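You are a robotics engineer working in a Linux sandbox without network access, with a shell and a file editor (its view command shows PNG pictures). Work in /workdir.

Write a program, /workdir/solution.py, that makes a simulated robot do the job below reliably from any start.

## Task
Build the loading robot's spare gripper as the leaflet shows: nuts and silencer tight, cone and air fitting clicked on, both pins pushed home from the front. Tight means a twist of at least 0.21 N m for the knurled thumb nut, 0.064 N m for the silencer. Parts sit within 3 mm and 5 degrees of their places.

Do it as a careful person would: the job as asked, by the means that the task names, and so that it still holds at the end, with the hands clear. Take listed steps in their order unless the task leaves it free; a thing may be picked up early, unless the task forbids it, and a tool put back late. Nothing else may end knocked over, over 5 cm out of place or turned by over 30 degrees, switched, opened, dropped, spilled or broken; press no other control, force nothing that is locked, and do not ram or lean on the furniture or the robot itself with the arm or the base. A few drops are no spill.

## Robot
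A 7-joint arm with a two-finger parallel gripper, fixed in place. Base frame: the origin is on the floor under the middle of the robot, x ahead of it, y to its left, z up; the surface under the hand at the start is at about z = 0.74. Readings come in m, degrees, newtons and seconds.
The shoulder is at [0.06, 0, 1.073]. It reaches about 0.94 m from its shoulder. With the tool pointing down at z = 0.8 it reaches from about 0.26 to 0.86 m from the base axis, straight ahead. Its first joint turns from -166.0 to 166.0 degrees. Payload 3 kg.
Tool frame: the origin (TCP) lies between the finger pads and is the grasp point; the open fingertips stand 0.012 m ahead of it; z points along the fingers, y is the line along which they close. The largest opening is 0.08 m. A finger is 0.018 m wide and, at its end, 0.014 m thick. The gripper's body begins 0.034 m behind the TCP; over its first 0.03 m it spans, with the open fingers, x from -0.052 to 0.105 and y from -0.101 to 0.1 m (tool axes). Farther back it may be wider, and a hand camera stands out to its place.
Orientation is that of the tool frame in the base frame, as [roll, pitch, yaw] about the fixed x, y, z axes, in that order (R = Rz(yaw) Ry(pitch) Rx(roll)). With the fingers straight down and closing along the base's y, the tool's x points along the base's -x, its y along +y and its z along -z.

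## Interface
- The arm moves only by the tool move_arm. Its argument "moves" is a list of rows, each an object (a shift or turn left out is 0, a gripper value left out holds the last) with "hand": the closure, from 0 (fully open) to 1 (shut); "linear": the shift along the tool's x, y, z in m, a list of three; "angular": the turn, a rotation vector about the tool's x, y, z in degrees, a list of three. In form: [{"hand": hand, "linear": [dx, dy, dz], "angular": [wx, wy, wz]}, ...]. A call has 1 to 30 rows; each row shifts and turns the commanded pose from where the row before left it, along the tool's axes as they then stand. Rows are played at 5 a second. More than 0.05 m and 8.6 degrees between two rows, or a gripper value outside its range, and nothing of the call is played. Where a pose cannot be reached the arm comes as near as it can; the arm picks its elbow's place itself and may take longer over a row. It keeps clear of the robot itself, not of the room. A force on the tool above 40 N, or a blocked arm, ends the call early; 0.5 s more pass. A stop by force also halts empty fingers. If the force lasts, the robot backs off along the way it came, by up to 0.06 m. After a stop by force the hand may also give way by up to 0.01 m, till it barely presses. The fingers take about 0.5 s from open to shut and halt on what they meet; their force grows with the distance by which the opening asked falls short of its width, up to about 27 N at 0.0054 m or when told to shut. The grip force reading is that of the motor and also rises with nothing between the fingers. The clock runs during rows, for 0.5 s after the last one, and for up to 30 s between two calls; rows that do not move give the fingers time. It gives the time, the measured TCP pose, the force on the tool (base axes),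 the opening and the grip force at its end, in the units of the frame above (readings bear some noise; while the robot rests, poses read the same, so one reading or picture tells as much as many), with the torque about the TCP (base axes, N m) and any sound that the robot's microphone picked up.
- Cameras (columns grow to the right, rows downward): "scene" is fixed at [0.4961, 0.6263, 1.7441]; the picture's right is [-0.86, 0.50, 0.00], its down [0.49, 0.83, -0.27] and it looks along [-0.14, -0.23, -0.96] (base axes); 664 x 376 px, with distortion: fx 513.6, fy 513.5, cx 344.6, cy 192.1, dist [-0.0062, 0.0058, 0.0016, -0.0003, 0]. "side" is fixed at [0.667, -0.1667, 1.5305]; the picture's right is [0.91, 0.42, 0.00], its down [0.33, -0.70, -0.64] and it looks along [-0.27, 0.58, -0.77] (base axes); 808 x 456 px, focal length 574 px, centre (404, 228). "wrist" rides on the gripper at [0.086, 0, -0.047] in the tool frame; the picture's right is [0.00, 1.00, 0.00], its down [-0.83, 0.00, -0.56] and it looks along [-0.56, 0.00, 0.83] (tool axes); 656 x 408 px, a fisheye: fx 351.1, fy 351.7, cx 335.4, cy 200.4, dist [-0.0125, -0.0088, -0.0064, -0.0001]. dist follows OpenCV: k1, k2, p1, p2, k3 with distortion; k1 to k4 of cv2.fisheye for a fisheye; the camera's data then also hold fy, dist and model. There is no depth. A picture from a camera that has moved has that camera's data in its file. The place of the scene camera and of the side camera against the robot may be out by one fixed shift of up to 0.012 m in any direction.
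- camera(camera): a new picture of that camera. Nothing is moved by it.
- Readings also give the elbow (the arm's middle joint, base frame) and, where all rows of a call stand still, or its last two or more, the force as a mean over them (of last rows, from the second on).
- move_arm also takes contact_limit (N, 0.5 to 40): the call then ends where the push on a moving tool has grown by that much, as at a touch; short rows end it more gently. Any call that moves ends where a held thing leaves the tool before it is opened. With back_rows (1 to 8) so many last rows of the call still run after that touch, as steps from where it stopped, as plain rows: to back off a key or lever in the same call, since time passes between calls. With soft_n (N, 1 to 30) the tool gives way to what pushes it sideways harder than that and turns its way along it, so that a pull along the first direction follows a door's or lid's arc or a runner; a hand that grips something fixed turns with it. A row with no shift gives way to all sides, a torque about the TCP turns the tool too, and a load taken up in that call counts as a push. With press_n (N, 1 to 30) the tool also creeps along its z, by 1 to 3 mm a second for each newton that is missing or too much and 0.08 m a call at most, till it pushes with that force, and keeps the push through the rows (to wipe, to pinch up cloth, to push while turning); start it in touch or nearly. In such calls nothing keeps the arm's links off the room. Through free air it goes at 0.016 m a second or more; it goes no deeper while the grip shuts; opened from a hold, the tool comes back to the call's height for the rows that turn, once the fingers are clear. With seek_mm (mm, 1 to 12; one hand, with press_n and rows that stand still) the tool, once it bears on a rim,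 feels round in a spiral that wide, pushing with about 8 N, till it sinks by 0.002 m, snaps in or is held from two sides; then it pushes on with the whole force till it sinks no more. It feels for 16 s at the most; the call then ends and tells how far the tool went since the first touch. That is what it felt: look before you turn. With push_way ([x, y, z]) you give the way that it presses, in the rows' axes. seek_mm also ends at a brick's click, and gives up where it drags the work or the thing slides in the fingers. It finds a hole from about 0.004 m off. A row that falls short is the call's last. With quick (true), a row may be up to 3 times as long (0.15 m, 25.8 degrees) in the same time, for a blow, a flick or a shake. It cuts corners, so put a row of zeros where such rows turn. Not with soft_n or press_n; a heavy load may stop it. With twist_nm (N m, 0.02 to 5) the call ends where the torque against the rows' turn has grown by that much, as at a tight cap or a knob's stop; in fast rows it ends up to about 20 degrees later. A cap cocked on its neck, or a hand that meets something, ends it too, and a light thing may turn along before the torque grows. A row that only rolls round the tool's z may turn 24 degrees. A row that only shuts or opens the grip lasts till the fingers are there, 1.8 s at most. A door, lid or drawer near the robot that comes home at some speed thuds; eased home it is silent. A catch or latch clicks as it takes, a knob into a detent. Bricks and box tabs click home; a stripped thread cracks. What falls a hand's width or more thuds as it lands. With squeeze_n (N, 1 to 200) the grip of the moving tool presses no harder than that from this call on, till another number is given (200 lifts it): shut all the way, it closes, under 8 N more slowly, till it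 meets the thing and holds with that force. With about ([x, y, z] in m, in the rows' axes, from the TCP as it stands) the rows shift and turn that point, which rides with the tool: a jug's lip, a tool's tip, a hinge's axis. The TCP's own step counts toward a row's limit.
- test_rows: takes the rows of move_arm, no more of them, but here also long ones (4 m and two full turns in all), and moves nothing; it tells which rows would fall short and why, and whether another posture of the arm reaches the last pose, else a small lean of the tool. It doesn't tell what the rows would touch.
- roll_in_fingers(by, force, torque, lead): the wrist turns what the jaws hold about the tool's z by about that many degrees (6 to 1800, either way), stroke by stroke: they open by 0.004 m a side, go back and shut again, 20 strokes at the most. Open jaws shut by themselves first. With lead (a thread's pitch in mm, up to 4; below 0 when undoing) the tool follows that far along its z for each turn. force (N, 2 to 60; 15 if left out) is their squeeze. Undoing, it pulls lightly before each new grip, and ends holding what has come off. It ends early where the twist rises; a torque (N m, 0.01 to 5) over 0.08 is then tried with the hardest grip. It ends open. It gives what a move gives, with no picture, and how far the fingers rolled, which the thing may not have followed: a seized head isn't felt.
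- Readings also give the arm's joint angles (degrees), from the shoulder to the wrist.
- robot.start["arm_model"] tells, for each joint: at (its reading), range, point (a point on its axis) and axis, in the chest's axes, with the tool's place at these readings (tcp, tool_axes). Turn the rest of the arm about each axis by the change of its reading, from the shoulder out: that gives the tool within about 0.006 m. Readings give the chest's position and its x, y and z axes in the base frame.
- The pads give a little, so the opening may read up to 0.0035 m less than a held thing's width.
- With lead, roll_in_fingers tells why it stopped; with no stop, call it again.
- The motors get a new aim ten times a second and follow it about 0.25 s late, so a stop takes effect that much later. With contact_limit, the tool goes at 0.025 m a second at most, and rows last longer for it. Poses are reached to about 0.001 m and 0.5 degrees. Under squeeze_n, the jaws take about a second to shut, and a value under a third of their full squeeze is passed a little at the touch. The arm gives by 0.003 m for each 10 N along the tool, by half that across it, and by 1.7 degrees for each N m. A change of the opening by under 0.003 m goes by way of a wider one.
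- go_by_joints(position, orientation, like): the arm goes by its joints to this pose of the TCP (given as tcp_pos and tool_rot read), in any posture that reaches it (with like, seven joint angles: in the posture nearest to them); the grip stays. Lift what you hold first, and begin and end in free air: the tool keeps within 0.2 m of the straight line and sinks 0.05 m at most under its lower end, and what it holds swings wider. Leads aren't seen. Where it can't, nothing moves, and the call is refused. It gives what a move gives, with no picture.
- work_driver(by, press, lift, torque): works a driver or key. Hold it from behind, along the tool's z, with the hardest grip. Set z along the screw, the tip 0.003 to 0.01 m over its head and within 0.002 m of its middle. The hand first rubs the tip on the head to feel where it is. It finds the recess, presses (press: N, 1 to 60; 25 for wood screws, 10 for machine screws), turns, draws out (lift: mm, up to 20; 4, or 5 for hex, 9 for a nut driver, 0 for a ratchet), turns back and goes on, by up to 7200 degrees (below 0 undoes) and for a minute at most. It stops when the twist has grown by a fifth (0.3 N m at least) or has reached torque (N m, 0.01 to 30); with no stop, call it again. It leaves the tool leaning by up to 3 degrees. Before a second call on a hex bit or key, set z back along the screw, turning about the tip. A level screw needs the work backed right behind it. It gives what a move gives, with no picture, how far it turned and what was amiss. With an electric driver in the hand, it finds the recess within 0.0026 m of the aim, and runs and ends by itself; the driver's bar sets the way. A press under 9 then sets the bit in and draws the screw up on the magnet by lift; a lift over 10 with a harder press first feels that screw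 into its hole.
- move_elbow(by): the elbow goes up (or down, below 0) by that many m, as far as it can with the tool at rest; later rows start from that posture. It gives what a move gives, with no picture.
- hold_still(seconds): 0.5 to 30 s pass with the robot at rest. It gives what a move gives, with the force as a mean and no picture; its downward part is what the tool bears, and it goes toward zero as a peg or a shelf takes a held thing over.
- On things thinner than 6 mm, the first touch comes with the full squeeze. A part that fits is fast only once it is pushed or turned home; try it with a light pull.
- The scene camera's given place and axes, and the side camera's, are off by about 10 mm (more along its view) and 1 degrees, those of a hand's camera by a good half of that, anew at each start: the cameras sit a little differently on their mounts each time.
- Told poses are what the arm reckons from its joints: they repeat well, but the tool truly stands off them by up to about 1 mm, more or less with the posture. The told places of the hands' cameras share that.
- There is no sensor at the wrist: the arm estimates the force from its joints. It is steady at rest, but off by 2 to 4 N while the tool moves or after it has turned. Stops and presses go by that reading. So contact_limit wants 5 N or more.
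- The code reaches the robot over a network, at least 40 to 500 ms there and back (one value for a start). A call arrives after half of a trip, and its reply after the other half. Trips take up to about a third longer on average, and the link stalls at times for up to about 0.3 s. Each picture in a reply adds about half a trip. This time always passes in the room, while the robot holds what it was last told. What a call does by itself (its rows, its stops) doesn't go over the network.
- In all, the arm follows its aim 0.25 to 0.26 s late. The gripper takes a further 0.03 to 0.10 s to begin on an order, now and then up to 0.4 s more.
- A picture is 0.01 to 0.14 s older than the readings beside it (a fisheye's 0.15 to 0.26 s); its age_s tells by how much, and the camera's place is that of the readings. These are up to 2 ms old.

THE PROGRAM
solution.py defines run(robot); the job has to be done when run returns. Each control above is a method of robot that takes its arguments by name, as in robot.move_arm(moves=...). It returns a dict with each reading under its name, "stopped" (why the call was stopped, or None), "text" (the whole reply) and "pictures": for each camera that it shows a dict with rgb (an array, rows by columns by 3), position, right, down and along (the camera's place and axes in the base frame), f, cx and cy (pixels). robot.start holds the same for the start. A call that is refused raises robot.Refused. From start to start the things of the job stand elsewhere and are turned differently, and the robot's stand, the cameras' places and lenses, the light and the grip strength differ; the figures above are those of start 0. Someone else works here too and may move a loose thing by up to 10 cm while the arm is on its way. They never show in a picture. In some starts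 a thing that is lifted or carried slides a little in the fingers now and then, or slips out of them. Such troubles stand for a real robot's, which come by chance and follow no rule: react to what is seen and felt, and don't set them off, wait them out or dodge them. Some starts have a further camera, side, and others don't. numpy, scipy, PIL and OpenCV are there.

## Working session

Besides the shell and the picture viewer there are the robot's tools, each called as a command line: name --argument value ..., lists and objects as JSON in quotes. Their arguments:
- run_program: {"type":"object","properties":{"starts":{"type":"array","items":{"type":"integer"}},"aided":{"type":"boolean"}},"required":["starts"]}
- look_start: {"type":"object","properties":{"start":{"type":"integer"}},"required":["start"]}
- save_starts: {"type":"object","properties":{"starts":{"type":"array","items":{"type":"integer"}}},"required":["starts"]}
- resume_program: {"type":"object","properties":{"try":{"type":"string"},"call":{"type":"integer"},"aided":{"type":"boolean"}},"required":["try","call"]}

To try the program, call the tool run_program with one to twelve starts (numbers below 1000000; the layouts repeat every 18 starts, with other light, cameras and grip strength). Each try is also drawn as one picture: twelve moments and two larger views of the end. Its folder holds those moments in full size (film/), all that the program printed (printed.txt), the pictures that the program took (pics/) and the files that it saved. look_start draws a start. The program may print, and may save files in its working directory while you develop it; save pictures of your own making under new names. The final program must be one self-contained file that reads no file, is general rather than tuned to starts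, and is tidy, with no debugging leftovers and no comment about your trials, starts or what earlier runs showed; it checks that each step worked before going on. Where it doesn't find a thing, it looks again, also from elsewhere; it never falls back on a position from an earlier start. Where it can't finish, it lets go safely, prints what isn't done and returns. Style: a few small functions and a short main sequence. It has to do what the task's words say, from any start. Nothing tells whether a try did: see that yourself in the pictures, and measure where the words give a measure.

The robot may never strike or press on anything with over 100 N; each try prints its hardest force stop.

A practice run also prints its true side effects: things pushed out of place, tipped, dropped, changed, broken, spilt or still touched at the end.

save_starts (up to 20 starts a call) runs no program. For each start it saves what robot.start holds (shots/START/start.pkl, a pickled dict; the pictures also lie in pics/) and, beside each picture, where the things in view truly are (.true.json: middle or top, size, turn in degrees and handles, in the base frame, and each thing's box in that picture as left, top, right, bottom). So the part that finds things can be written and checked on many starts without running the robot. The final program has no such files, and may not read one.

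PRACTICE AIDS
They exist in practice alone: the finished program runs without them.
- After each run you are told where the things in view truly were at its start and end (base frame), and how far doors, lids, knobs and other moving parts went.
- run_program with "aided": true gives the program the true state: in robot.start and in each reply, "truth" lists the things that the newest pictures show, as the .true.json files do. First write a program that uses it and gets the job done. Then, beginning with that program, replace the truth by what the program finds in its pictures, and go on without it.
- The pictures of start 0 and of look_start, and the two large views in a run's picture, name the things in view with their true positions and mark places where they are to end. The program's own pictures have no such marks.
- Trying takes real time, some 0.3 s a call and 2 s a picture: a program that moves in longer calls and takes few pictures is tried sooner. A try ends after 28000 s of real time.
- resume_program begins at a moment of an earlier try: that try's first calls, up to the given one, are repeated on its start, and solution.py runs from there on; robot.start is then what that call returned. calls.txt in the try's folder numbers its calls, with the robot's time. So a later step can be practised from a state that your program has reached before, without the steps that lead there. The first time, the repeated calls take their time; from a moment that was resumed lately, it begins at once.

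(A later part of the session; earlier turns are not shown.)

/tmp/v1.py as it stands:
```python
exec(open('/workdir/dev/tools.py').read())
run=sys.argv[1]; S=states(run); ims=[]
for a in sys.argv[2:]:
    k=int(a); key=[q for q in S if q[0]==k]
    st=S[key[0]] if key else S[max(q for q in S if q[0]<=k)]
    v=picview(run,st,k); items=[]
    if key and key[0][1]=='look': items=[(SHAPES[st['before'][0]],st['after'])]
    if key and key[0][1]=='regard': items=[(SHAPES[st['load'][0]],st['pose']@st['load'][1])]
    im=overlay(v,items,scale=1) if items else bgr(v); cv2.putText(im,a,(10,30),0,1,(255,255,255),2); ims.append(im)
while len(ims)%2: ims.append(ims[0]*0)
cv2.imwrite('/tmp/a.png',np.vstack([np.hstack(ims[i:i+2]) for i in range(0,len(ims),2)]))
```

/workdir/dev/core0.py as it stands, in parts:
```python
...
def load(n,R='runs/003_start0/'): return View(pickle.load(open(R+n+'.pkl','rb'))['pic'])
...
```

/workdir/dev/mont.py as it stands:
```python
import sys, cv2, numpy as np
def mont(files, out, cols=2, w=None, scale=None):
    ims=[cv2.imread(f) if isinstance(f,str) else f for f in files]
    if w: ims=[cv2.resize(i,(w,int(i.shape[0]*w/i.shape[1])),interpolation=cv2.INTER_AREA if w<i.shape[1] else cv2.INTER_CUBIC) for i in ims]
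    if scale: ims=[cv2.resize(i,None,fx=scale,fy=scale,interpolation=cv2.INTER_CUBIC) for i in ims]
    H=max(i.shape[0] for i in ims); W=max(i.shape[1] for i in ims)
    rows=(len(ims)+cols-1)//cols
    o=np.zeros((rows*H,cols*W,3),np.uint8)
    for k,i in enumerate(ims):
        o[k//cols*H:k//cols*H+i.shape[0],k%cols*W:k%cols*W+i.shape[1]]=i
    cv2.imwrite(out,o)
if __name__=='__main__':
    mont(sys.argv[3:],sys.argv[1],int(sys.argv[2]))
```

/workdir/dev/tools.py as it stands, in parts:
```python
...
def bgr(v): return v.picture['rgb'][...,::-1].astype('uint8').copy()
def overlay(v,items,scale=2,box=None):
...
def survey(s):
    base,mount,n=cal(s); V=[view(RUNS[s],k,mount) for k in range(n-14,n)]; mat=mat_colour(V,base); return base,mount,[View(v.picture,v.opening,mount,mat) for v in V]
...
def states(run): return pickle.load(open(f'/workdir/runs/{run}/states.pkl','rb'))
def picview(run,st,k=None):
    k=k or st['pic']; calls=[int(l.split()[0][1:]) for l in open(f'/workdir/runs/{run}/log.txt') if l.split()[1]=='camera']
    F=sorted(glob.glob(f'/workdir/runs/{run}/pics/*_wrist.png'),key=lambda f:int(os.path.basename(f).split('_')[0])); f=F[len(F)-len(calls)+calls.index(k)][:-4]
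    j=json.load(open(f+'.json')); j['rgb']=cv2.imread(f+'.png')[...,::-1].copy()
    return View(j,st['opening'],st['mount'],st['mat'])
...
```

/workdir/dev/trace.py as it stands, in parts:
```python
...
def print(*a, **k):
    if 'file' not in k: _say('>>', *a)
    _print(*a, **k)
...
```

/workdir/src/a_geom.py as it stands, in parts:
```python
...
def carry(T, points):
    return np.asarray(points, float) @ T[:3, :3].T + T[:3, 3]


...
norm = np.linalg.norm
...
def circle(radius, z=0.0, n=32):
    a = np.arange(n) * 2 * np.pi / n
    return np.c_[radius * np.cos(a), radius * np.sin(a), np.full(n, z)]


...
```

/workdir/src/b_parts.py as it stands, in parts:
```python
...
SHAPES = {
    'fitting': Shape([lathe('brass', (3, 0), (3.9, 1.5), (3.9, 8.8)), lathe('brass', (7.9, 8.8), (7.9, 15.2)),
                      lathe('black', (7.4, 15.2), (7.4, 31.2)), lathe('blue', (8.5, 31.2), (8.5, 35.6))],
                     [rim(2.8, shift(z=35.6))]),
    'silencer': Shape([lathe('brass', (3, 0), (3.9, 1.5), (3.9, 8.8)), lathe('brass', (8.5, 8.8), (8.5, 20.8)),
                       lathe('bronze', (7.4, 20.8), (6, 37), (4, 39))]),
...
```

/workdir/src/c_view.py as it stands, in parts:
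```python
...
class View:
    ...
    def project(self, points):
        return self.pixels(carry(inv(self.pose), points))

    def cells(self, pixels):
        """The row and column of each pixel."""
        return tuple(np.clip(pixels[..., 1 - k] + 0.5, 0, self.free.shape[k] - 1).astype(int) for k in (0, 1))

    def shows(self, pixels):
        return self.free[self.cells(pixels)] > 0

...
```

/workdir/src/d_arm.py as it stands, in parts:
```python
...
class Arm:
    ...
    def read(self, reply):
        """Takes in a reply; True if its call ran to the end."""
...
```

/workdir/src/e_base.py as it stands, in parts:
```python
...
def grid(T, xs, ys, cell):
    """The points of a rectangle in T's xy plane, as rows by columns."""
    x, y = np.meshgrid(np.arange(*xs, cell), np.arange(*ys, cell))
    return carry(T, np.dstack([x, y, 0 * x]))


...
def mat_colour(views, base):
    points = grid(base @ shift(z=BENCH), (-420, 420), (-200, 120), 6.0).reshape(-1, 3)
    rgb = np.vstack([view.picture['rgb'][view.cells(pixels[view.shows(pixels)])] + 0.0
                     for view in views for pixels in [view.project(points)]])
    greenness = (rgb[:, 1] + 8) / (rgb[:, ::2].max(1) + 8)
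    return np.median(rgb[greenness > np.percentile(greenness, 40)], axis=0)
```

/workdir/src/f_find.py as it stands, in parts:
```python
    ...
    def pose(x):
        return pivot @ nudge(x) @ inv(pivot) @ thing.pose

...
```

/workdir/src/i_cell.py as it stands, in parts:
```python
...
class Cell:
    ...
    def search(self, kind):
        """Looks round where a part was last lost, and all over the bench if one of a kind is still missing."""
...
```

View /tmp/a.png

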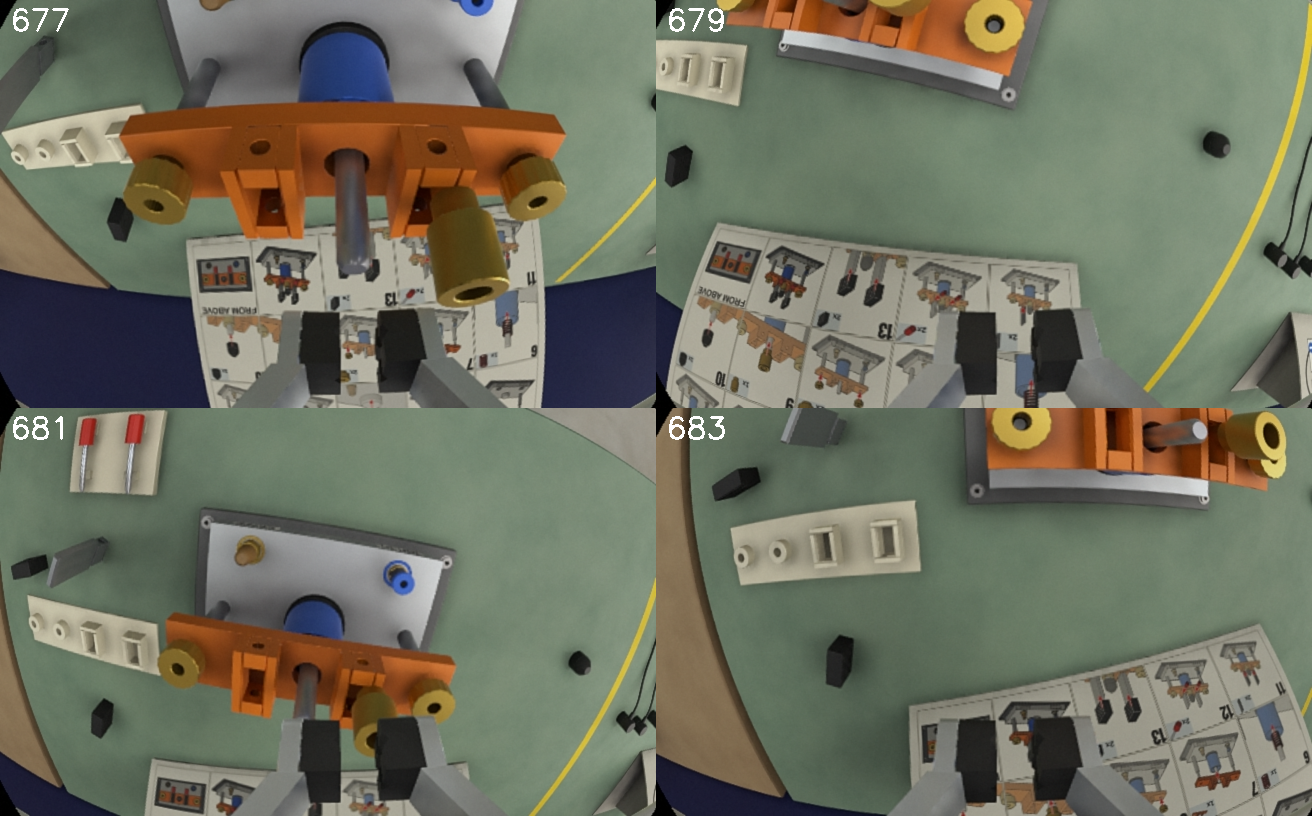

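```bash
cd /workdir; export OMP_NUM_THREADS=1; for r in runs/01[2-5]_*; do [ -f $r/trace.txt ] && grep -A7 "slipped" $r/trace.txt | grep -E "slipped|stock|plan" | head -8 | cut -c1-150 | sed "s|^|${r#runs/} |"; done | head -60
```

```text
012_start32 #933 1630s >> Trying again: the pin slipped out of the fingers.
012_start32 #942 1643s   stock ['pin[94, -184, -25]z0.0 0.78'] missing {}
012_start32 #945 1649s   plan pin[95, -184, -24]z0.0 0.78 c9.7 lean 3/43 roll -25/-26 w15 at [-3.  -5.5 71.2]
014_start36 #598 1067s >> Trying again: the bush slipped out of the fingers.
014_start36 #608 1085s   stock ['bush[-168, 51, -13] 0.91'] missing {}
014_start36 #611 1089s   plan bush[-168, 51, -13] 0.91 c4.4 lean 0/0 roll -38/40 w24.6 at [ 0.  0. 34.]
014_start40 #727 1363s >> Trying again: the pin slipped out of the fingers.
014_start40 #737 1381s   stock ['pin[94, -130, -25]z0.0 0.81'] missing {}
014_start40 #740 1391s   plan pin[94, -130, -25]z0.0 0.81 c11.7 lean 0/43 roll -54/-55 w15 at [-3.2 -6.  71. ]
014_start43 #263 481s >> Trying again: the head slipped out of the fingers.
014_start43 #271 495s   stock ['head[34, -180, -14] 0.86'] missing {}
014_start43 #274 500s   plan head[34, -180, -14] 0.86 c2.9 lean 0/0 roll 22/24 w44 at [27. -0. 33.]
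014_start43 #458 794s >> Trying again: the nut slipped out of the fingers.
014_start43 #468 813s   stock ['nut[-235, 5, -22] 0.94'] missing {}
014_start43 #471 817s   plan nut[-235, 5, -22] 0.94 c0.9 lean 0/0 roll -5/8 w28.6 at [ 0.  0. 20.]
014_start50 #321 483s >> Trying again: the head slipped out of the fingers.
014_start50 #329 494s   stock ['head[-163, -93, -14] 0.94'] missing {}
014_start50 #332 498s   plan head[-164, -93, -14] 0.94 c6.2 lean 0/0 roll -28/63 w44 at [27. -0. 35.]
014_start51 #615 922s >> Trying again: the bush slipped out of the fingers.
014_start51 #625 936s   stock ['bush[-151, -136, -13] 0.75'] missing {}
014_start51 #628 939s   plan bush[-151, -136, -13] 0.75 c2.8 lean 0/0 roll -2/42 w24.6 at [ 0. -0. 34.]
015_start117 #64 152s >> Trying again: the fitting slipped out of the fingers.
015_start117 #72 166s   stock ['fitting[364, -127, -24]z0.0 0.80'] missing {}
015_start117 #80 179s   stock ['fitting[309, -173, -24]z0.0 0.80'] missing {}
015_start121 #79 198s >> Trying again: the silencer slipped out of the fingers.
015_start121 #87 213s   stock ['silencer[392, 97, -23]z-0.1 0.78'] missing {}
015_start121 #89 218s   plan silencer[392, 97, -23]z-0.1 0.78 None
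015_start121 #90 218s   plan silencer[392, 97, -23]z-0.1 0.78 c5.1 lean 2/2 roll -112/46 w17 at [-1.7 -5.6 17.1]
015_start121 #675 1324s >> Trying again: the bush slipped out of the fingers.
015_start121 #683 1339s   stock [] missing {'bush': 1}
015_start121 #703 1381s   stock [] missing {'bush': 1}
015_start121 #725 1426s   stock [] missing {'bush': 1}
015_start124 #316 556s >> Trying again: the head slipped out of the fingers.
015_start124 #324 570s   stock ['head[-65, -138, -14] 0.87'] missing {}
015_start124 #327 575s   plan head[-65, -138, -14] 0.87 c3.4 lean 0/0 roll 59/49 w44 at [27.  0. 33.]
015_start124 #832 1422s >> Trying again: the pad slipped out of the fingers.
015_start124 #840 1432s   stock [] missing {}
015_start124 #842 1438s   plan pad[123, 168, -15] 0.89 None
015_start124 #842 1438s   plan pad[123, 168, -15] 0.89 None
015_start124 #842 1438s   plan pad[123, 168, -15] 0.89 None
015_start125 #231 409s >> Trying again: the piston slipped out of the fingers.
015_start125 #239 422s   stock [] missing {'piston': 1}
015_start125 #259 459s   stock ['piston[-341, 48, -19]z-0.1 0.74'] missing {}
015_start125 #262 468s   plan piston[-342, 47, -19]z-0.1 0.74 c35.3 lean 37/60 roll 19/-55 w11.8 at [11.2 -6.  68.4]
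015_start125 #277 500s >> Trying again: the piston slipped out of the fingers.
015_start125 #287 517s   stock ['piston[7, -163, -19]z-0.1 0.55'] missing {}
015_start125 #289 522s   plan piston[8, -162, -19]z-0.1 0.55 None
015_start125 #289 522s   plan piston[8, -162, -19]z-0.1 0.55 None
```

```bash
cd /workdir; export OMP_NUM_THREADS=1; cat > /tmp/t61.py <<'E'
exec(open('/workdir/dev/tools.py').read())
for s in (0,2,4,5,6,8,9,11,13,15):
    base,mount,V=survey(s); b,L=pickle.load(open(f'/tmp/found{s}.pkl','rb')); mat=mat_colour(V,base)
    out={}
    for v in V:
        rgb=cv2.GaussianBlur(v.picture['rgb'].astype(np.float32),(0,0),.8)
        r,g,bb=np.moveaxis(np.log((rgb+8)/(mat+8)),2,0); warmth,pallor,light=r-bb,(r+bb)/2-g,(r+g+bb)/3
        bare=np.float32((abs(warmth)<.08)&(abs(pallor)<.035)&(light>-.6)); light=np.float32(light)
        light-=cv2.blur(light*bare,(151,151))/(cv2.blur(bare,(151,151))+.02)
        def add(name,P):
            px=v.project(P); ok=v.shows(px)&(norm(P-v.pose[:3,3],axis=1)<400); out.setdefault(name,[]).extend(light[v.cells(px[ok])])
        add('plate',grid(base,(-92,92),(-70,34),4.).reshape(-1,3))
        for k,T,_ in L:
            if k=='jaw': add('jaw',carry(T,[(0,y,z) for y in (-8,0,8) for z in range(35,75,5)]))
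            if k=='piston': add('rod',carry(T,[(0,0,z) for z in range(40,105,3)])); add('disc',carry(T,circle(13,10)))
    print(s,{k:np.percentile(x,[10,25,50,75,90]).round(2).tolist() for k,x in out.items() if len(x)})
E
python3 /tmp/t61.py
```

```text
0 {'plate': [0.09, 0.22, 0.39, 0.5, 0.56], 'rod': [-0.47, -0.4, -0.31, -0.25, -0.11], 'disc': [-0.25, 0.16, 0.35, 0.46, 0.53], 'jaw': [-0.4, -0.37, -0.33, 0.01, 0.06]}
2 {'plate': [0.13, 0.29, 0.46, 0.58, 0.64], 'rod': [-0.36, -0.34, -0.31, -0.27, -0.24], 'disc': [-0.34, 0.0, 0.15, 0.23, 0.34], 'jaw': [-0.43, -0.41, -0.38, -0.34, -0.1]}
4 {'plate': [0.16, 0.32, 0.45, 0.57, 0.64], 'rod': [-0.48, -0.42, -0.36, -0.26, 0.02], 'disc': [-0.14, 0.24, 0.41, 0.5, 0.59], 'jaw': [-0.38, -0.37, -0.26, -0.19, -0.16]}
5 {'plate': [0.16, 0.27, 0.41, 0.52, 0.59], 'rod': [-0.5, -0.43, -0.34, -0.27, -0.24], 'disc': [-0.19, 0.14, 0.27, 0.4, 0.51], 'jaw': [-0.43, -0.32, -0.25, -0.2, -0.18]}
6 {'plate': [0.14, 0.28, 0.43, 0.54, 0.59], 'rod': [-0.45, -0.39, -0.22, -0.15, -0.1], 'disc': [-0.18, 0.07, 0.21, 0.31, 0.44], 'jaw': [-0.54, -0.49, -0.42, -0.27, -0.08]}
8 {'plate': [0.1, 0.26, 0.4, 0.47, 0.52], 'rod': [-0.4, -0.36, -0.33, -0.28, -0.26], 'disc': [-0.28, -0.05, 0.16, 0.26, 0.35], 'jaw': [-0.53, -0.46, -0.39, -0.3, -0.13]}
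9 {'plate': [0.09, 0.25, 0.41, 0.54, 0.6], 'rod': [-0.37, -0.33, -0.24, -0.17, -0.12], 'disc': [-0.38, -0.1, 0.2, 0.29, 0.41], 'jaw': [-0.3, -0.2, -0.15, -0.12, 0.29]}
11 {'plate': [0.14, 0.27, 0.43, 0.55, 0.61], 'rod': [-0.43, -0.37, -0.33, -0.14, -0.05], 'disc': [-0.25, 0.05, 0.18, 0.25, 0.36], 'jaw': [-0.66, -0.42, -0.32, -0.13, -0.01]}
13 {'plate': [0.09, 0.24, 0.42, 0.6, 0.67], 'rod': [-0.48, -0.45, -0.39, -0.34, -0.32], 'disc': [-0.26, 0.13, 0.34, 0.52, 0.64], 'jaw': [-0.53, -0.23, -0.15, -0.11, 0.12]}
15 {'plate': [0.1, 0.23, 0.39, 0.5, 0.54], 'rod': [-0.36, -0.33, -0.27, -0.19, -0.11], 'disc': [-0.23, 0.16, 0.4, 0.49, 0.54], 'jaw': [-0.47, -0.42, -0.33, -0.25, -0.2]}
```

```bash
cd /workdir; python3 - <<'E'
import glob,re,collections,numpy as np
D=collections.defaultdict(list); I=collections.defaultdict(list); Lk=collections.defaultdict(list)
for f in sorted(glob.glob('runs/01[45]_*/trace.txt')):
    k=None
    for l in open(f):
        m=re.match(r'#\d+ \d+s ([A-Z]+) cpu',l)
        if m: k=m[1]
        m=re.search(r'regard \[([^\]]*)\] ([-\d.]+) ([-\d.]+)',l)
        if m:
            g=np.array(m[1].split(),float); D[k].append(float(m[3]))
            if float(m[3])<.45 or abs(g).max()>4: print(f[5:-10],k,l.strip()[:110])
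        m=re.search(r'look (\w+) \[([^\]]*)\]',l)
        if m: Lk[k].append(max(map(float,m[2].split(','))))
for k in D: print(k,len(D[k]),'regard',np.percentile(D[k],[0,10,50]).round(2),'look',np.percentile(Lk[k],[0,10,50]).round(2))
E
```

```text
014_start36 PIN #726 1336s   regard [ 4.5 -0.  -2.1  0.   0.5 -0. ] 0.55 0.93 err [-0.6 -3.7  1.3] tilt 32
014_start38 CONE #619 951s   regard [ 0.   0.  -0.7  0.  -4.4 -0. ] 0.69 0.87 err [0.4 0.  0.9] tilt 0
014_start39 SILENCER #70 165s   regard [ 1.5  0.  -0.7  0.1 -6.7 -0.2] 0.8 0.81
014_start42 FITTING #48 119s   regard [ 0.  0. -0.  0. -0. -0.] 0.29 0.29 err [-0.8  2.1 -0.8] tilt 90
014_start44 SPRING #243 413s   regard [ 0.2 -0.1 -5.   0.   1.7  0. ] 0.74 0.83 err [ 0.6 -0.6  3.9] tilt 0
014_start46 SPRING #251 394s   regard [-2.1 -0.   0.7  0.   7.  -0. ] 0.79 0.83 err [-1.6  1.  -0.6] tilt 0
014_start46 HEAD #269 427s   regard [ 0.7 -0.1  0.8 -0.1 -8.6 -0.1] 0.34 0.9 err [-0.2  0.9 -0.2] tilt 9
014_start51 PIN #718 1098s   regard [ 1.9  0.  -1.  -0.  -5.1 -0. ] 0.79 0.79 err [-0.5  0.1  0.8] tilt 31
015_start109 SPRING #266 444s   regard [ 3.2 -0.1 -1.8  0.  -6.3  0. ] 0.52 0.8
015_start111 SILENCER #68 156s   regard [ 0.5 -0.  -0.6  0.  -6.4  0. ] 0.87 0.92
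015_start111 SPRING #268 494s   regard [ 2.4  0.1 12.5 -0.1 -3.6  0. ] 0.51 0.82
015_start111 PIN #734 1336s   regard [ 0.1  0.   1.6 -0.   5.1 -0. ] 0.44 0.9
015_start113 SPRING #257 421s   regard [-0.  -0.  -3.1  0.   5.5 -0. ] 0.66 0.76
015_start113 HEAD #276 470s   regard [ 1.   0.   1.2 -0.  -6.3 -0.1] 0.27 0.84
015_start113 CONE #640 1010s   regard [-0.5 -0.  -0.4 -0.   5.1  0. ] 0.85 0.92
015_start121 SILENCER #99 251s   regard [-0.6  0.  -0.2 -0.   8.1  0.1] 0.92 0.92
015_start123 SILENCER #67 158s   regard [ 0.5 -0.1  0.4  0.  -4.8  0. ] 0.55 0.56
015_start123 NUT #468 846s   regard [-0.2  0.   1.7 -0.   7.7 -0. ] 0.33 0.47
015_start123 NUT #497 920s   regard [ 0. -0.  0.  0. -0.  0.] 0.23 0.34
015_start123 NUT #521 1004s   regard [ 0. -0.  0.  0. -0.  0.] 0.14 0.39
015_start123 NUT #542 1043s   regard [  1.1  -0.   -0.7   0.  -10.7   0. ] 0.3 0.43
015_start123 PIN #830 1620s   regard [ 0.  -0.   0.4  0.  -9.1  0. ] 0.56 0.67
015_start125 PISTON #271 486s   regard [ 0.  0.  0.  0. -0.  0.] 0.11 0.2
FITTING 24 regard [0.29 0.71 0.78] look [0.   0.72 0.81]
SILENCER 25 regard [0.52 0.77 0.85] look [0.   0.67 0.84]
COLLAR 22 regard [0.57 0.63 0.7 ] look [0.03 0.87 0.91]
BARREL 22 regard [0.8  0.81 0.86] look [0.01 0.81 0.93]
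PISTON 22 regard [0.2  0.67 0.76] look [0.48 0.48 0.78]
SPRING 21 regard [0.72 0.75 0.81] look [0.   0.77 0.87]
HEAD 21 regard [0.71 0.78 0.84] look [0.84 0.89 0.91]
NUT 47 regard [0.34 0.7  0.84] look [0.   0.68 0.88]
BUSH 20 regard [0.61 0.71 0.76] look [0.   0.8  0.86]
CONE 20 regard [0.79 0.8  0.87] look [0.56 0.7  0.87]
JAW 43 regard [0.52 0.71 0.75] look [0.62 0.72 0.81]
PIN 42 regard [0.58 0.7  0.79] look [0.31 0.78 0.89]
PAD 39 regard [0.56 0.78 0.9 ] look [0.82 0.88 0.93]
```

```bash
cd /workdir; export OMP_NUM_THREADS=1; sed -n '/PISTON/,$p' runs/015_start125/trace.txt | head -24 | cut -c1-200; python3 /tmp/v1.py 015_start125 261 $(grep -E "^#2(6[5-9]|7[0-9]) camera" runs/015_start125/log.txt | cut -d' ' -f1 | tr -d '#') 286 288
```

```text
#219 390s PISTON cpu 41
#221 394s   look True [0.79, 0.78] moved [-0.  -0.5 -0.   0.   0.  -0.3] 
#222 394s   plan piston[-180, -115, 24] 0.71 c0.9 lean 0/0 roll -22/-20 w11.8 at [ 0. -0. 99.]
#228 404s   grasp w 11.7 off [-0.  -0.5  0.7  0.   0.   0.2] F [-0.1  1.4  1.3] g 22.2
#230 408s     ! ['stopped in row 10: the held thing left the tool; the commanded pose is now the measured one']
#231 409s >> Trying again: the piston slipped out of the fingers.
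#233 412s   inspect None [(0.2, 0.06), (53.2, 0.16), (39.3, 0.14)] 
#239 422s   stock [] missing {'piston': 1}
#257 457s   straighten [54, 10, 25, 120, -4, 73, 3] > [95, -12, 3, 130, 1, 62, 0]
#259 459s   stock ['piston[-341, 48, -19]z-0.1 0.74'] missing {}
#261 468s   look True [0.54, 0.31] moved [ 0.5  1.6 -1.   1.  -0.3 -0.1] 
#262 468s   plan piston[-342, 47, -19]z-0.1 0.74 c35.3 lean 37/60 roll 19/-55 w11.8 at [11.2 -6.  68.4]
#268 479s   grasp w 11.2 off [ 0.3 -0.1 -0.2  0.2  0.5  0.1] F [-0.5  0.6 -0.6] g 21.9
#271 486s   regard [ 0.  0.  0.  0. -0.  0.] 0.11 0.2 
#274 496s   push True [58.1, -2.3] at [-2.3  0.5 -2.3] F [-0.2 -1.1  2.6] J [58, 58, -21, 69, 19, 118, -2]
#275 497s     ! ['stopped in row 4: the held thing left the tool; the commanded pose is now the measured one']
#277 500s >> Trying again: the piston slipped out of the fingers.
#279 503s   inspect None [(1.4, 0.18), (12.6, 0.25), (27.7, 0.22)] 
#281 507s   straighten [70, -2, -23, 146, 22, 19, -43] > [55, -12, 2, 131, 0, 61, 0]
#287 517s   stock ['piston[7, -163, -19]z-0.1 0.55'] missing {}
#289 522s   look True [0.48, 0.46] moved [-0.5 -0.8 -0.9 -0.5  0.3  0.1] 
#289 522s   plan piston[8, -162, -19]z-0.1 0.55 None
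#289 522s   plan piston[8, -162, -19]z-0.1 0.55 None
#289 522s   plan piston[8, -162, -19]z-0.1 0.55 NoneTraceback (most recent call last):
  File "/tmp/v1.py", line 6, in <module>
    v=picview(run,st,k); items=[]
  File "<string>", line 42, in picview
ValueError: 286 is not in list
```

View /tmp/a.png

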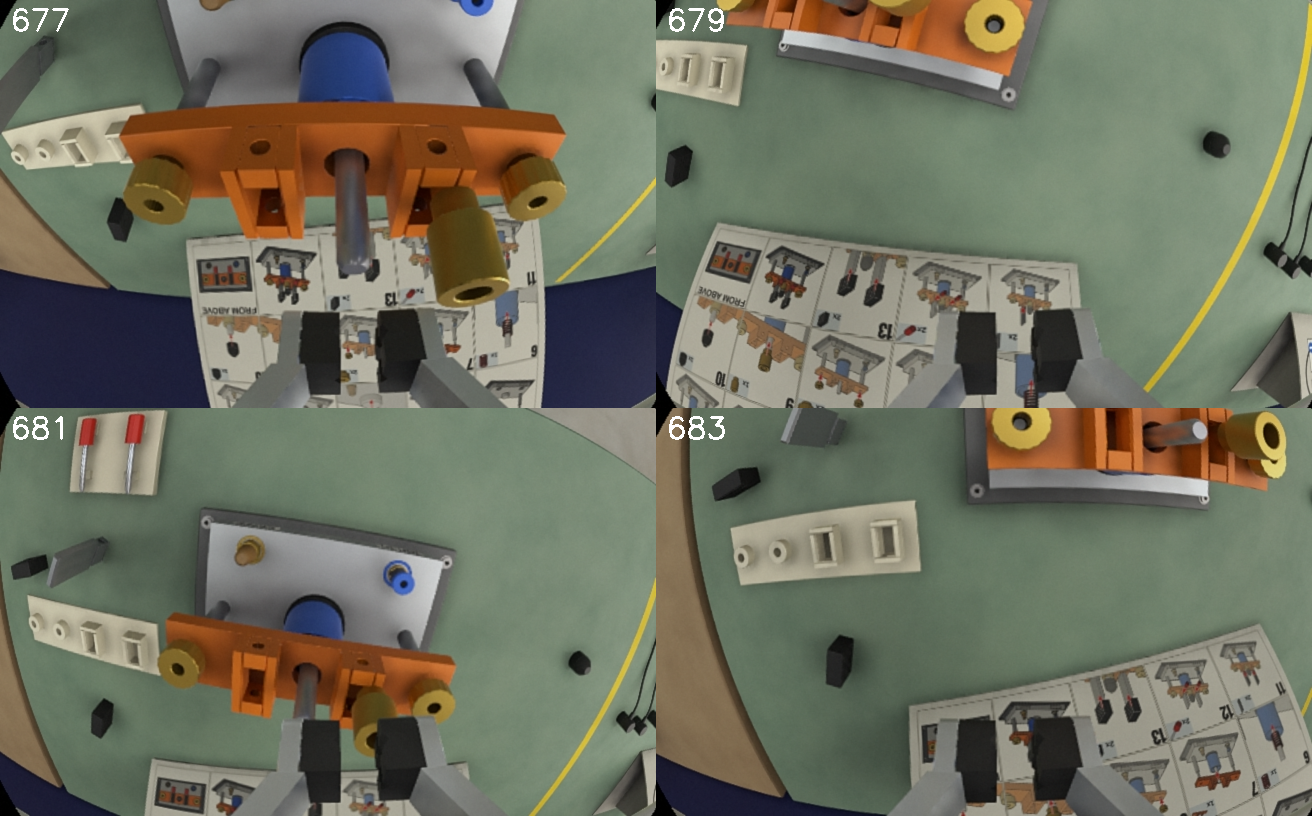

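```bash
cd /workdir; export OMP_NUM_THREADS=1; cat > dev/v1.py <<'E'
"""v1.py RUN call... (or RUN:call) -> /tmp/a.png"""
exec(open('/workdir/dev/tools.py').read())
run=sys.argv[1]; ims=[]
if os.path.exists('/tmp/a.png'): os.remove('/tmp/a.png')
for a in sys.argv[2:]:
    if ':' in a: run,a=a.split(':')
    S=states(run); calls=[int(l.split()[0][1:]) for l in open(f'/workdir/runs/{run}/log.txt') if l.split()[1]=='camera']
    k=max(c for c in calls if c<=int(a)); key=[q for q in S if q[0]==k]
    st=S[key[0]] if key else S[max(q for q in S if q[0]<=k)]
    v=picview(run,st,k); items=[]
    if key and key[0][1]=='look': items=[(SHAPES[st['before'][0]],st['after'])]
    if key and key[0][1]=='regard': items=[(SHAPES[st['load'][0]],st['pose']@st['load'][1])]
    im=overlay(v,items,scale=1) if items else bgr(v); cv2.putText(im,f'{run[9:]}:{k}',(10,30),0,.8,(255,255,255),2); ims.append(im)
while len(ims)%2: ims.append(ims[0]*0)
cv2.imwrite('/tmp/a.png',np.vstack([np.hstack(ims[i:i+2]) for i in range(0,len(ims),2)]))
E
sed -n '/NUT/,/BUSH/p' runs/015_start123/trace.txt | cut -c1-190 | tail -42; python3 dev/v1.py 015_start125 261 271 015_start123:468 497 521 014_start42:48
```

```text
#476 876s   fasten False  left 4.0 F [-0.1 -0.3 -0.4]
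#476 876s   set down at [ -44.9 -169.9  -30.9]
#479 881s   regard [ 0.3  0.   0.1 -0.  -1.4 -0. ] 0.62 0.62 
#486 899s   inspect None [(0.7, 0.09), (3.5, 0.1), (8.0, 0.09)] 
#488 903s   look True [0.51, 0.46] moved [-1.7 -0.8 -0.   0.  -0.  -0.2] 
#489 903s   plan nut[-44, -168, -22] 1.00 c1.0 lean 1/0 roll -40/28 w28.6 at [ 0. -0. 20.]
#494 913s   grasp w 29.6 off [ 0.  -0.1  0.5  0.1  0.4 -0.3] F [ 1.  -0.5  0.3] g 36.6
#497 920s   regard [ 0. -0.  0.  0. -0.  0.] 0.23 0.34 
#499 925s   push True [16.9, 7.3] at [-0.7  0.3  7.3] F [-0.2  0.2  0.8] J [34, 14, 10, 133, -4, 34, -137]
#504 938s     ! ['the tool went since the first touch: [0.0, 0.0002, -0.0062]', 'stopped in row 7: it sank and bears again, or is held from two sides; the commanded pose is now the measured 
#510 967s     ! ['the tool went since the first touch: [-0.0023, 0.0022, -0.0001]']
#516 996s     ! ['the tool went since the first touch: [0.0027, -0.0019, 0.0]']
#518 999s >> Trying again: the thread of the nut does not catch.
#518 999s   set down at [ -45.  -169.9  -31. ]
#521 1004s   regard [ 0. -0.  0.  0. -0.  0.] 0.14 0.39 
#527 1016s   inspect None [(1.1, 0.04), (8.4, 0.07), (3.7, 0.06)] 
#529 1021s   straighten [18, 2, 26, 146, 29, 16, -52] > [61, -12, 2, 131, 1, 61, -10]
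#531 1025s   look True [0.48, 0.6] moved [ -1.3   4.4  -0.    0.1  -0.1 -32. ] 
#532 1025s   plan nut[-45, -165, -22] 1.00 c0.9 lean 0/0 roll -37/23 w28.6 at [ 0.  0. 20.]
#539 1037s   grasp w 30.4 off [ 0.4  0.   0.5  0.   0.3 -0.2] F [-0.7 -1.   0.1] g 37.0
#542 1043s   regard [  1.1  -0.   -0.7   0.  -10.7   0. ] 0.3 0.43 
#545 1065s     ! ['the tool went since the first touch: [-0.0027, 0.0009, -0.0012]']
#548 1085s     ! ['the tool went since the first touch: [-0.0024, 0.0019, -0.0005]']
#551 1106s     ! ['the tool went since the first touch: [0.0019, -0.0055, -0.0004]']
#552 1107s   push True [16.7, 11.1, 9.7, 9.5, 8.8] at [-4.7 -2.2  8.8] F [0.4 1.1 3. ] J [42, 11, 2, 140, -20, 22, -123]
#552 1107s   fasten False  left 8.8 F [0.4 1.1 3. ]
#554 1110s     ! ['heard: thud']
#556 1116s   inspect None [(1.1, 0.08), (7.2, 0.09), (3.7, 0.06)] 
#574 1150s   stock ['nut[183, 27, -22] 0.93'] missing {}
#576 1158s   straighten [82, 34, 24, 85, -12, 86, 7] > [33, -12, 1, 131, 0, 61, 16]
#578 1162s   look True [0.92, 0.93] moved [ -0.1   0.7  -0.    0.   -0.  -31.6] 
#579 1162s   plan nut[182, 28, -22] 0.93 c3.6 lean 0/0 roll -58/28 w28.6 at [ 0.  0. 24.]
#585 1173s   grasp w 27.8 off [-0.2 -0.1  0.1  0.  -0.1  0.2] F [-0.1 -0.4 -0.5] g 37.2
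#588 1181s   regard [-0.5 -0.1 -0.1  0.  -1.1 -0. ] 0.82 0.86 
#593 1194s     ! ['the tool went since the first touch: [0.0, 0.0, -0.0001]', 'stopped in row 7: it sank and bears again, or is held from two sides; the commanded pose is now the measured on
#595 1197s   push True [17.5, 9.0, 6.6] at [ 0.5 -0.7  6.6] F [0.1 0.6 0.8] J [18, 14, 26, 133, -13, 34, -130]
#599 1205s   thread caught 100 left 6.3
#714 1388s     ! ['stopped in row 5: the force on the tool passed its limit at 40 N (the readings are from after the stop); the commanded pose is now the measured one']
#729 1409s   fasten True [95/100] 8! 16! left -2.4 F [ 1.5 -0.4  0.4]
#733 1418s   straighten [8, 13, 36, 133, -13, 37, -114] > [42, -12, 2, 130, 1, 61, -1]
#735 1420s   inspect -0.3 [(-0.3, 0.76), (3.9, 0.27), (8.6, 0.24)] 
#735 1420s BUSH cpu 69
```

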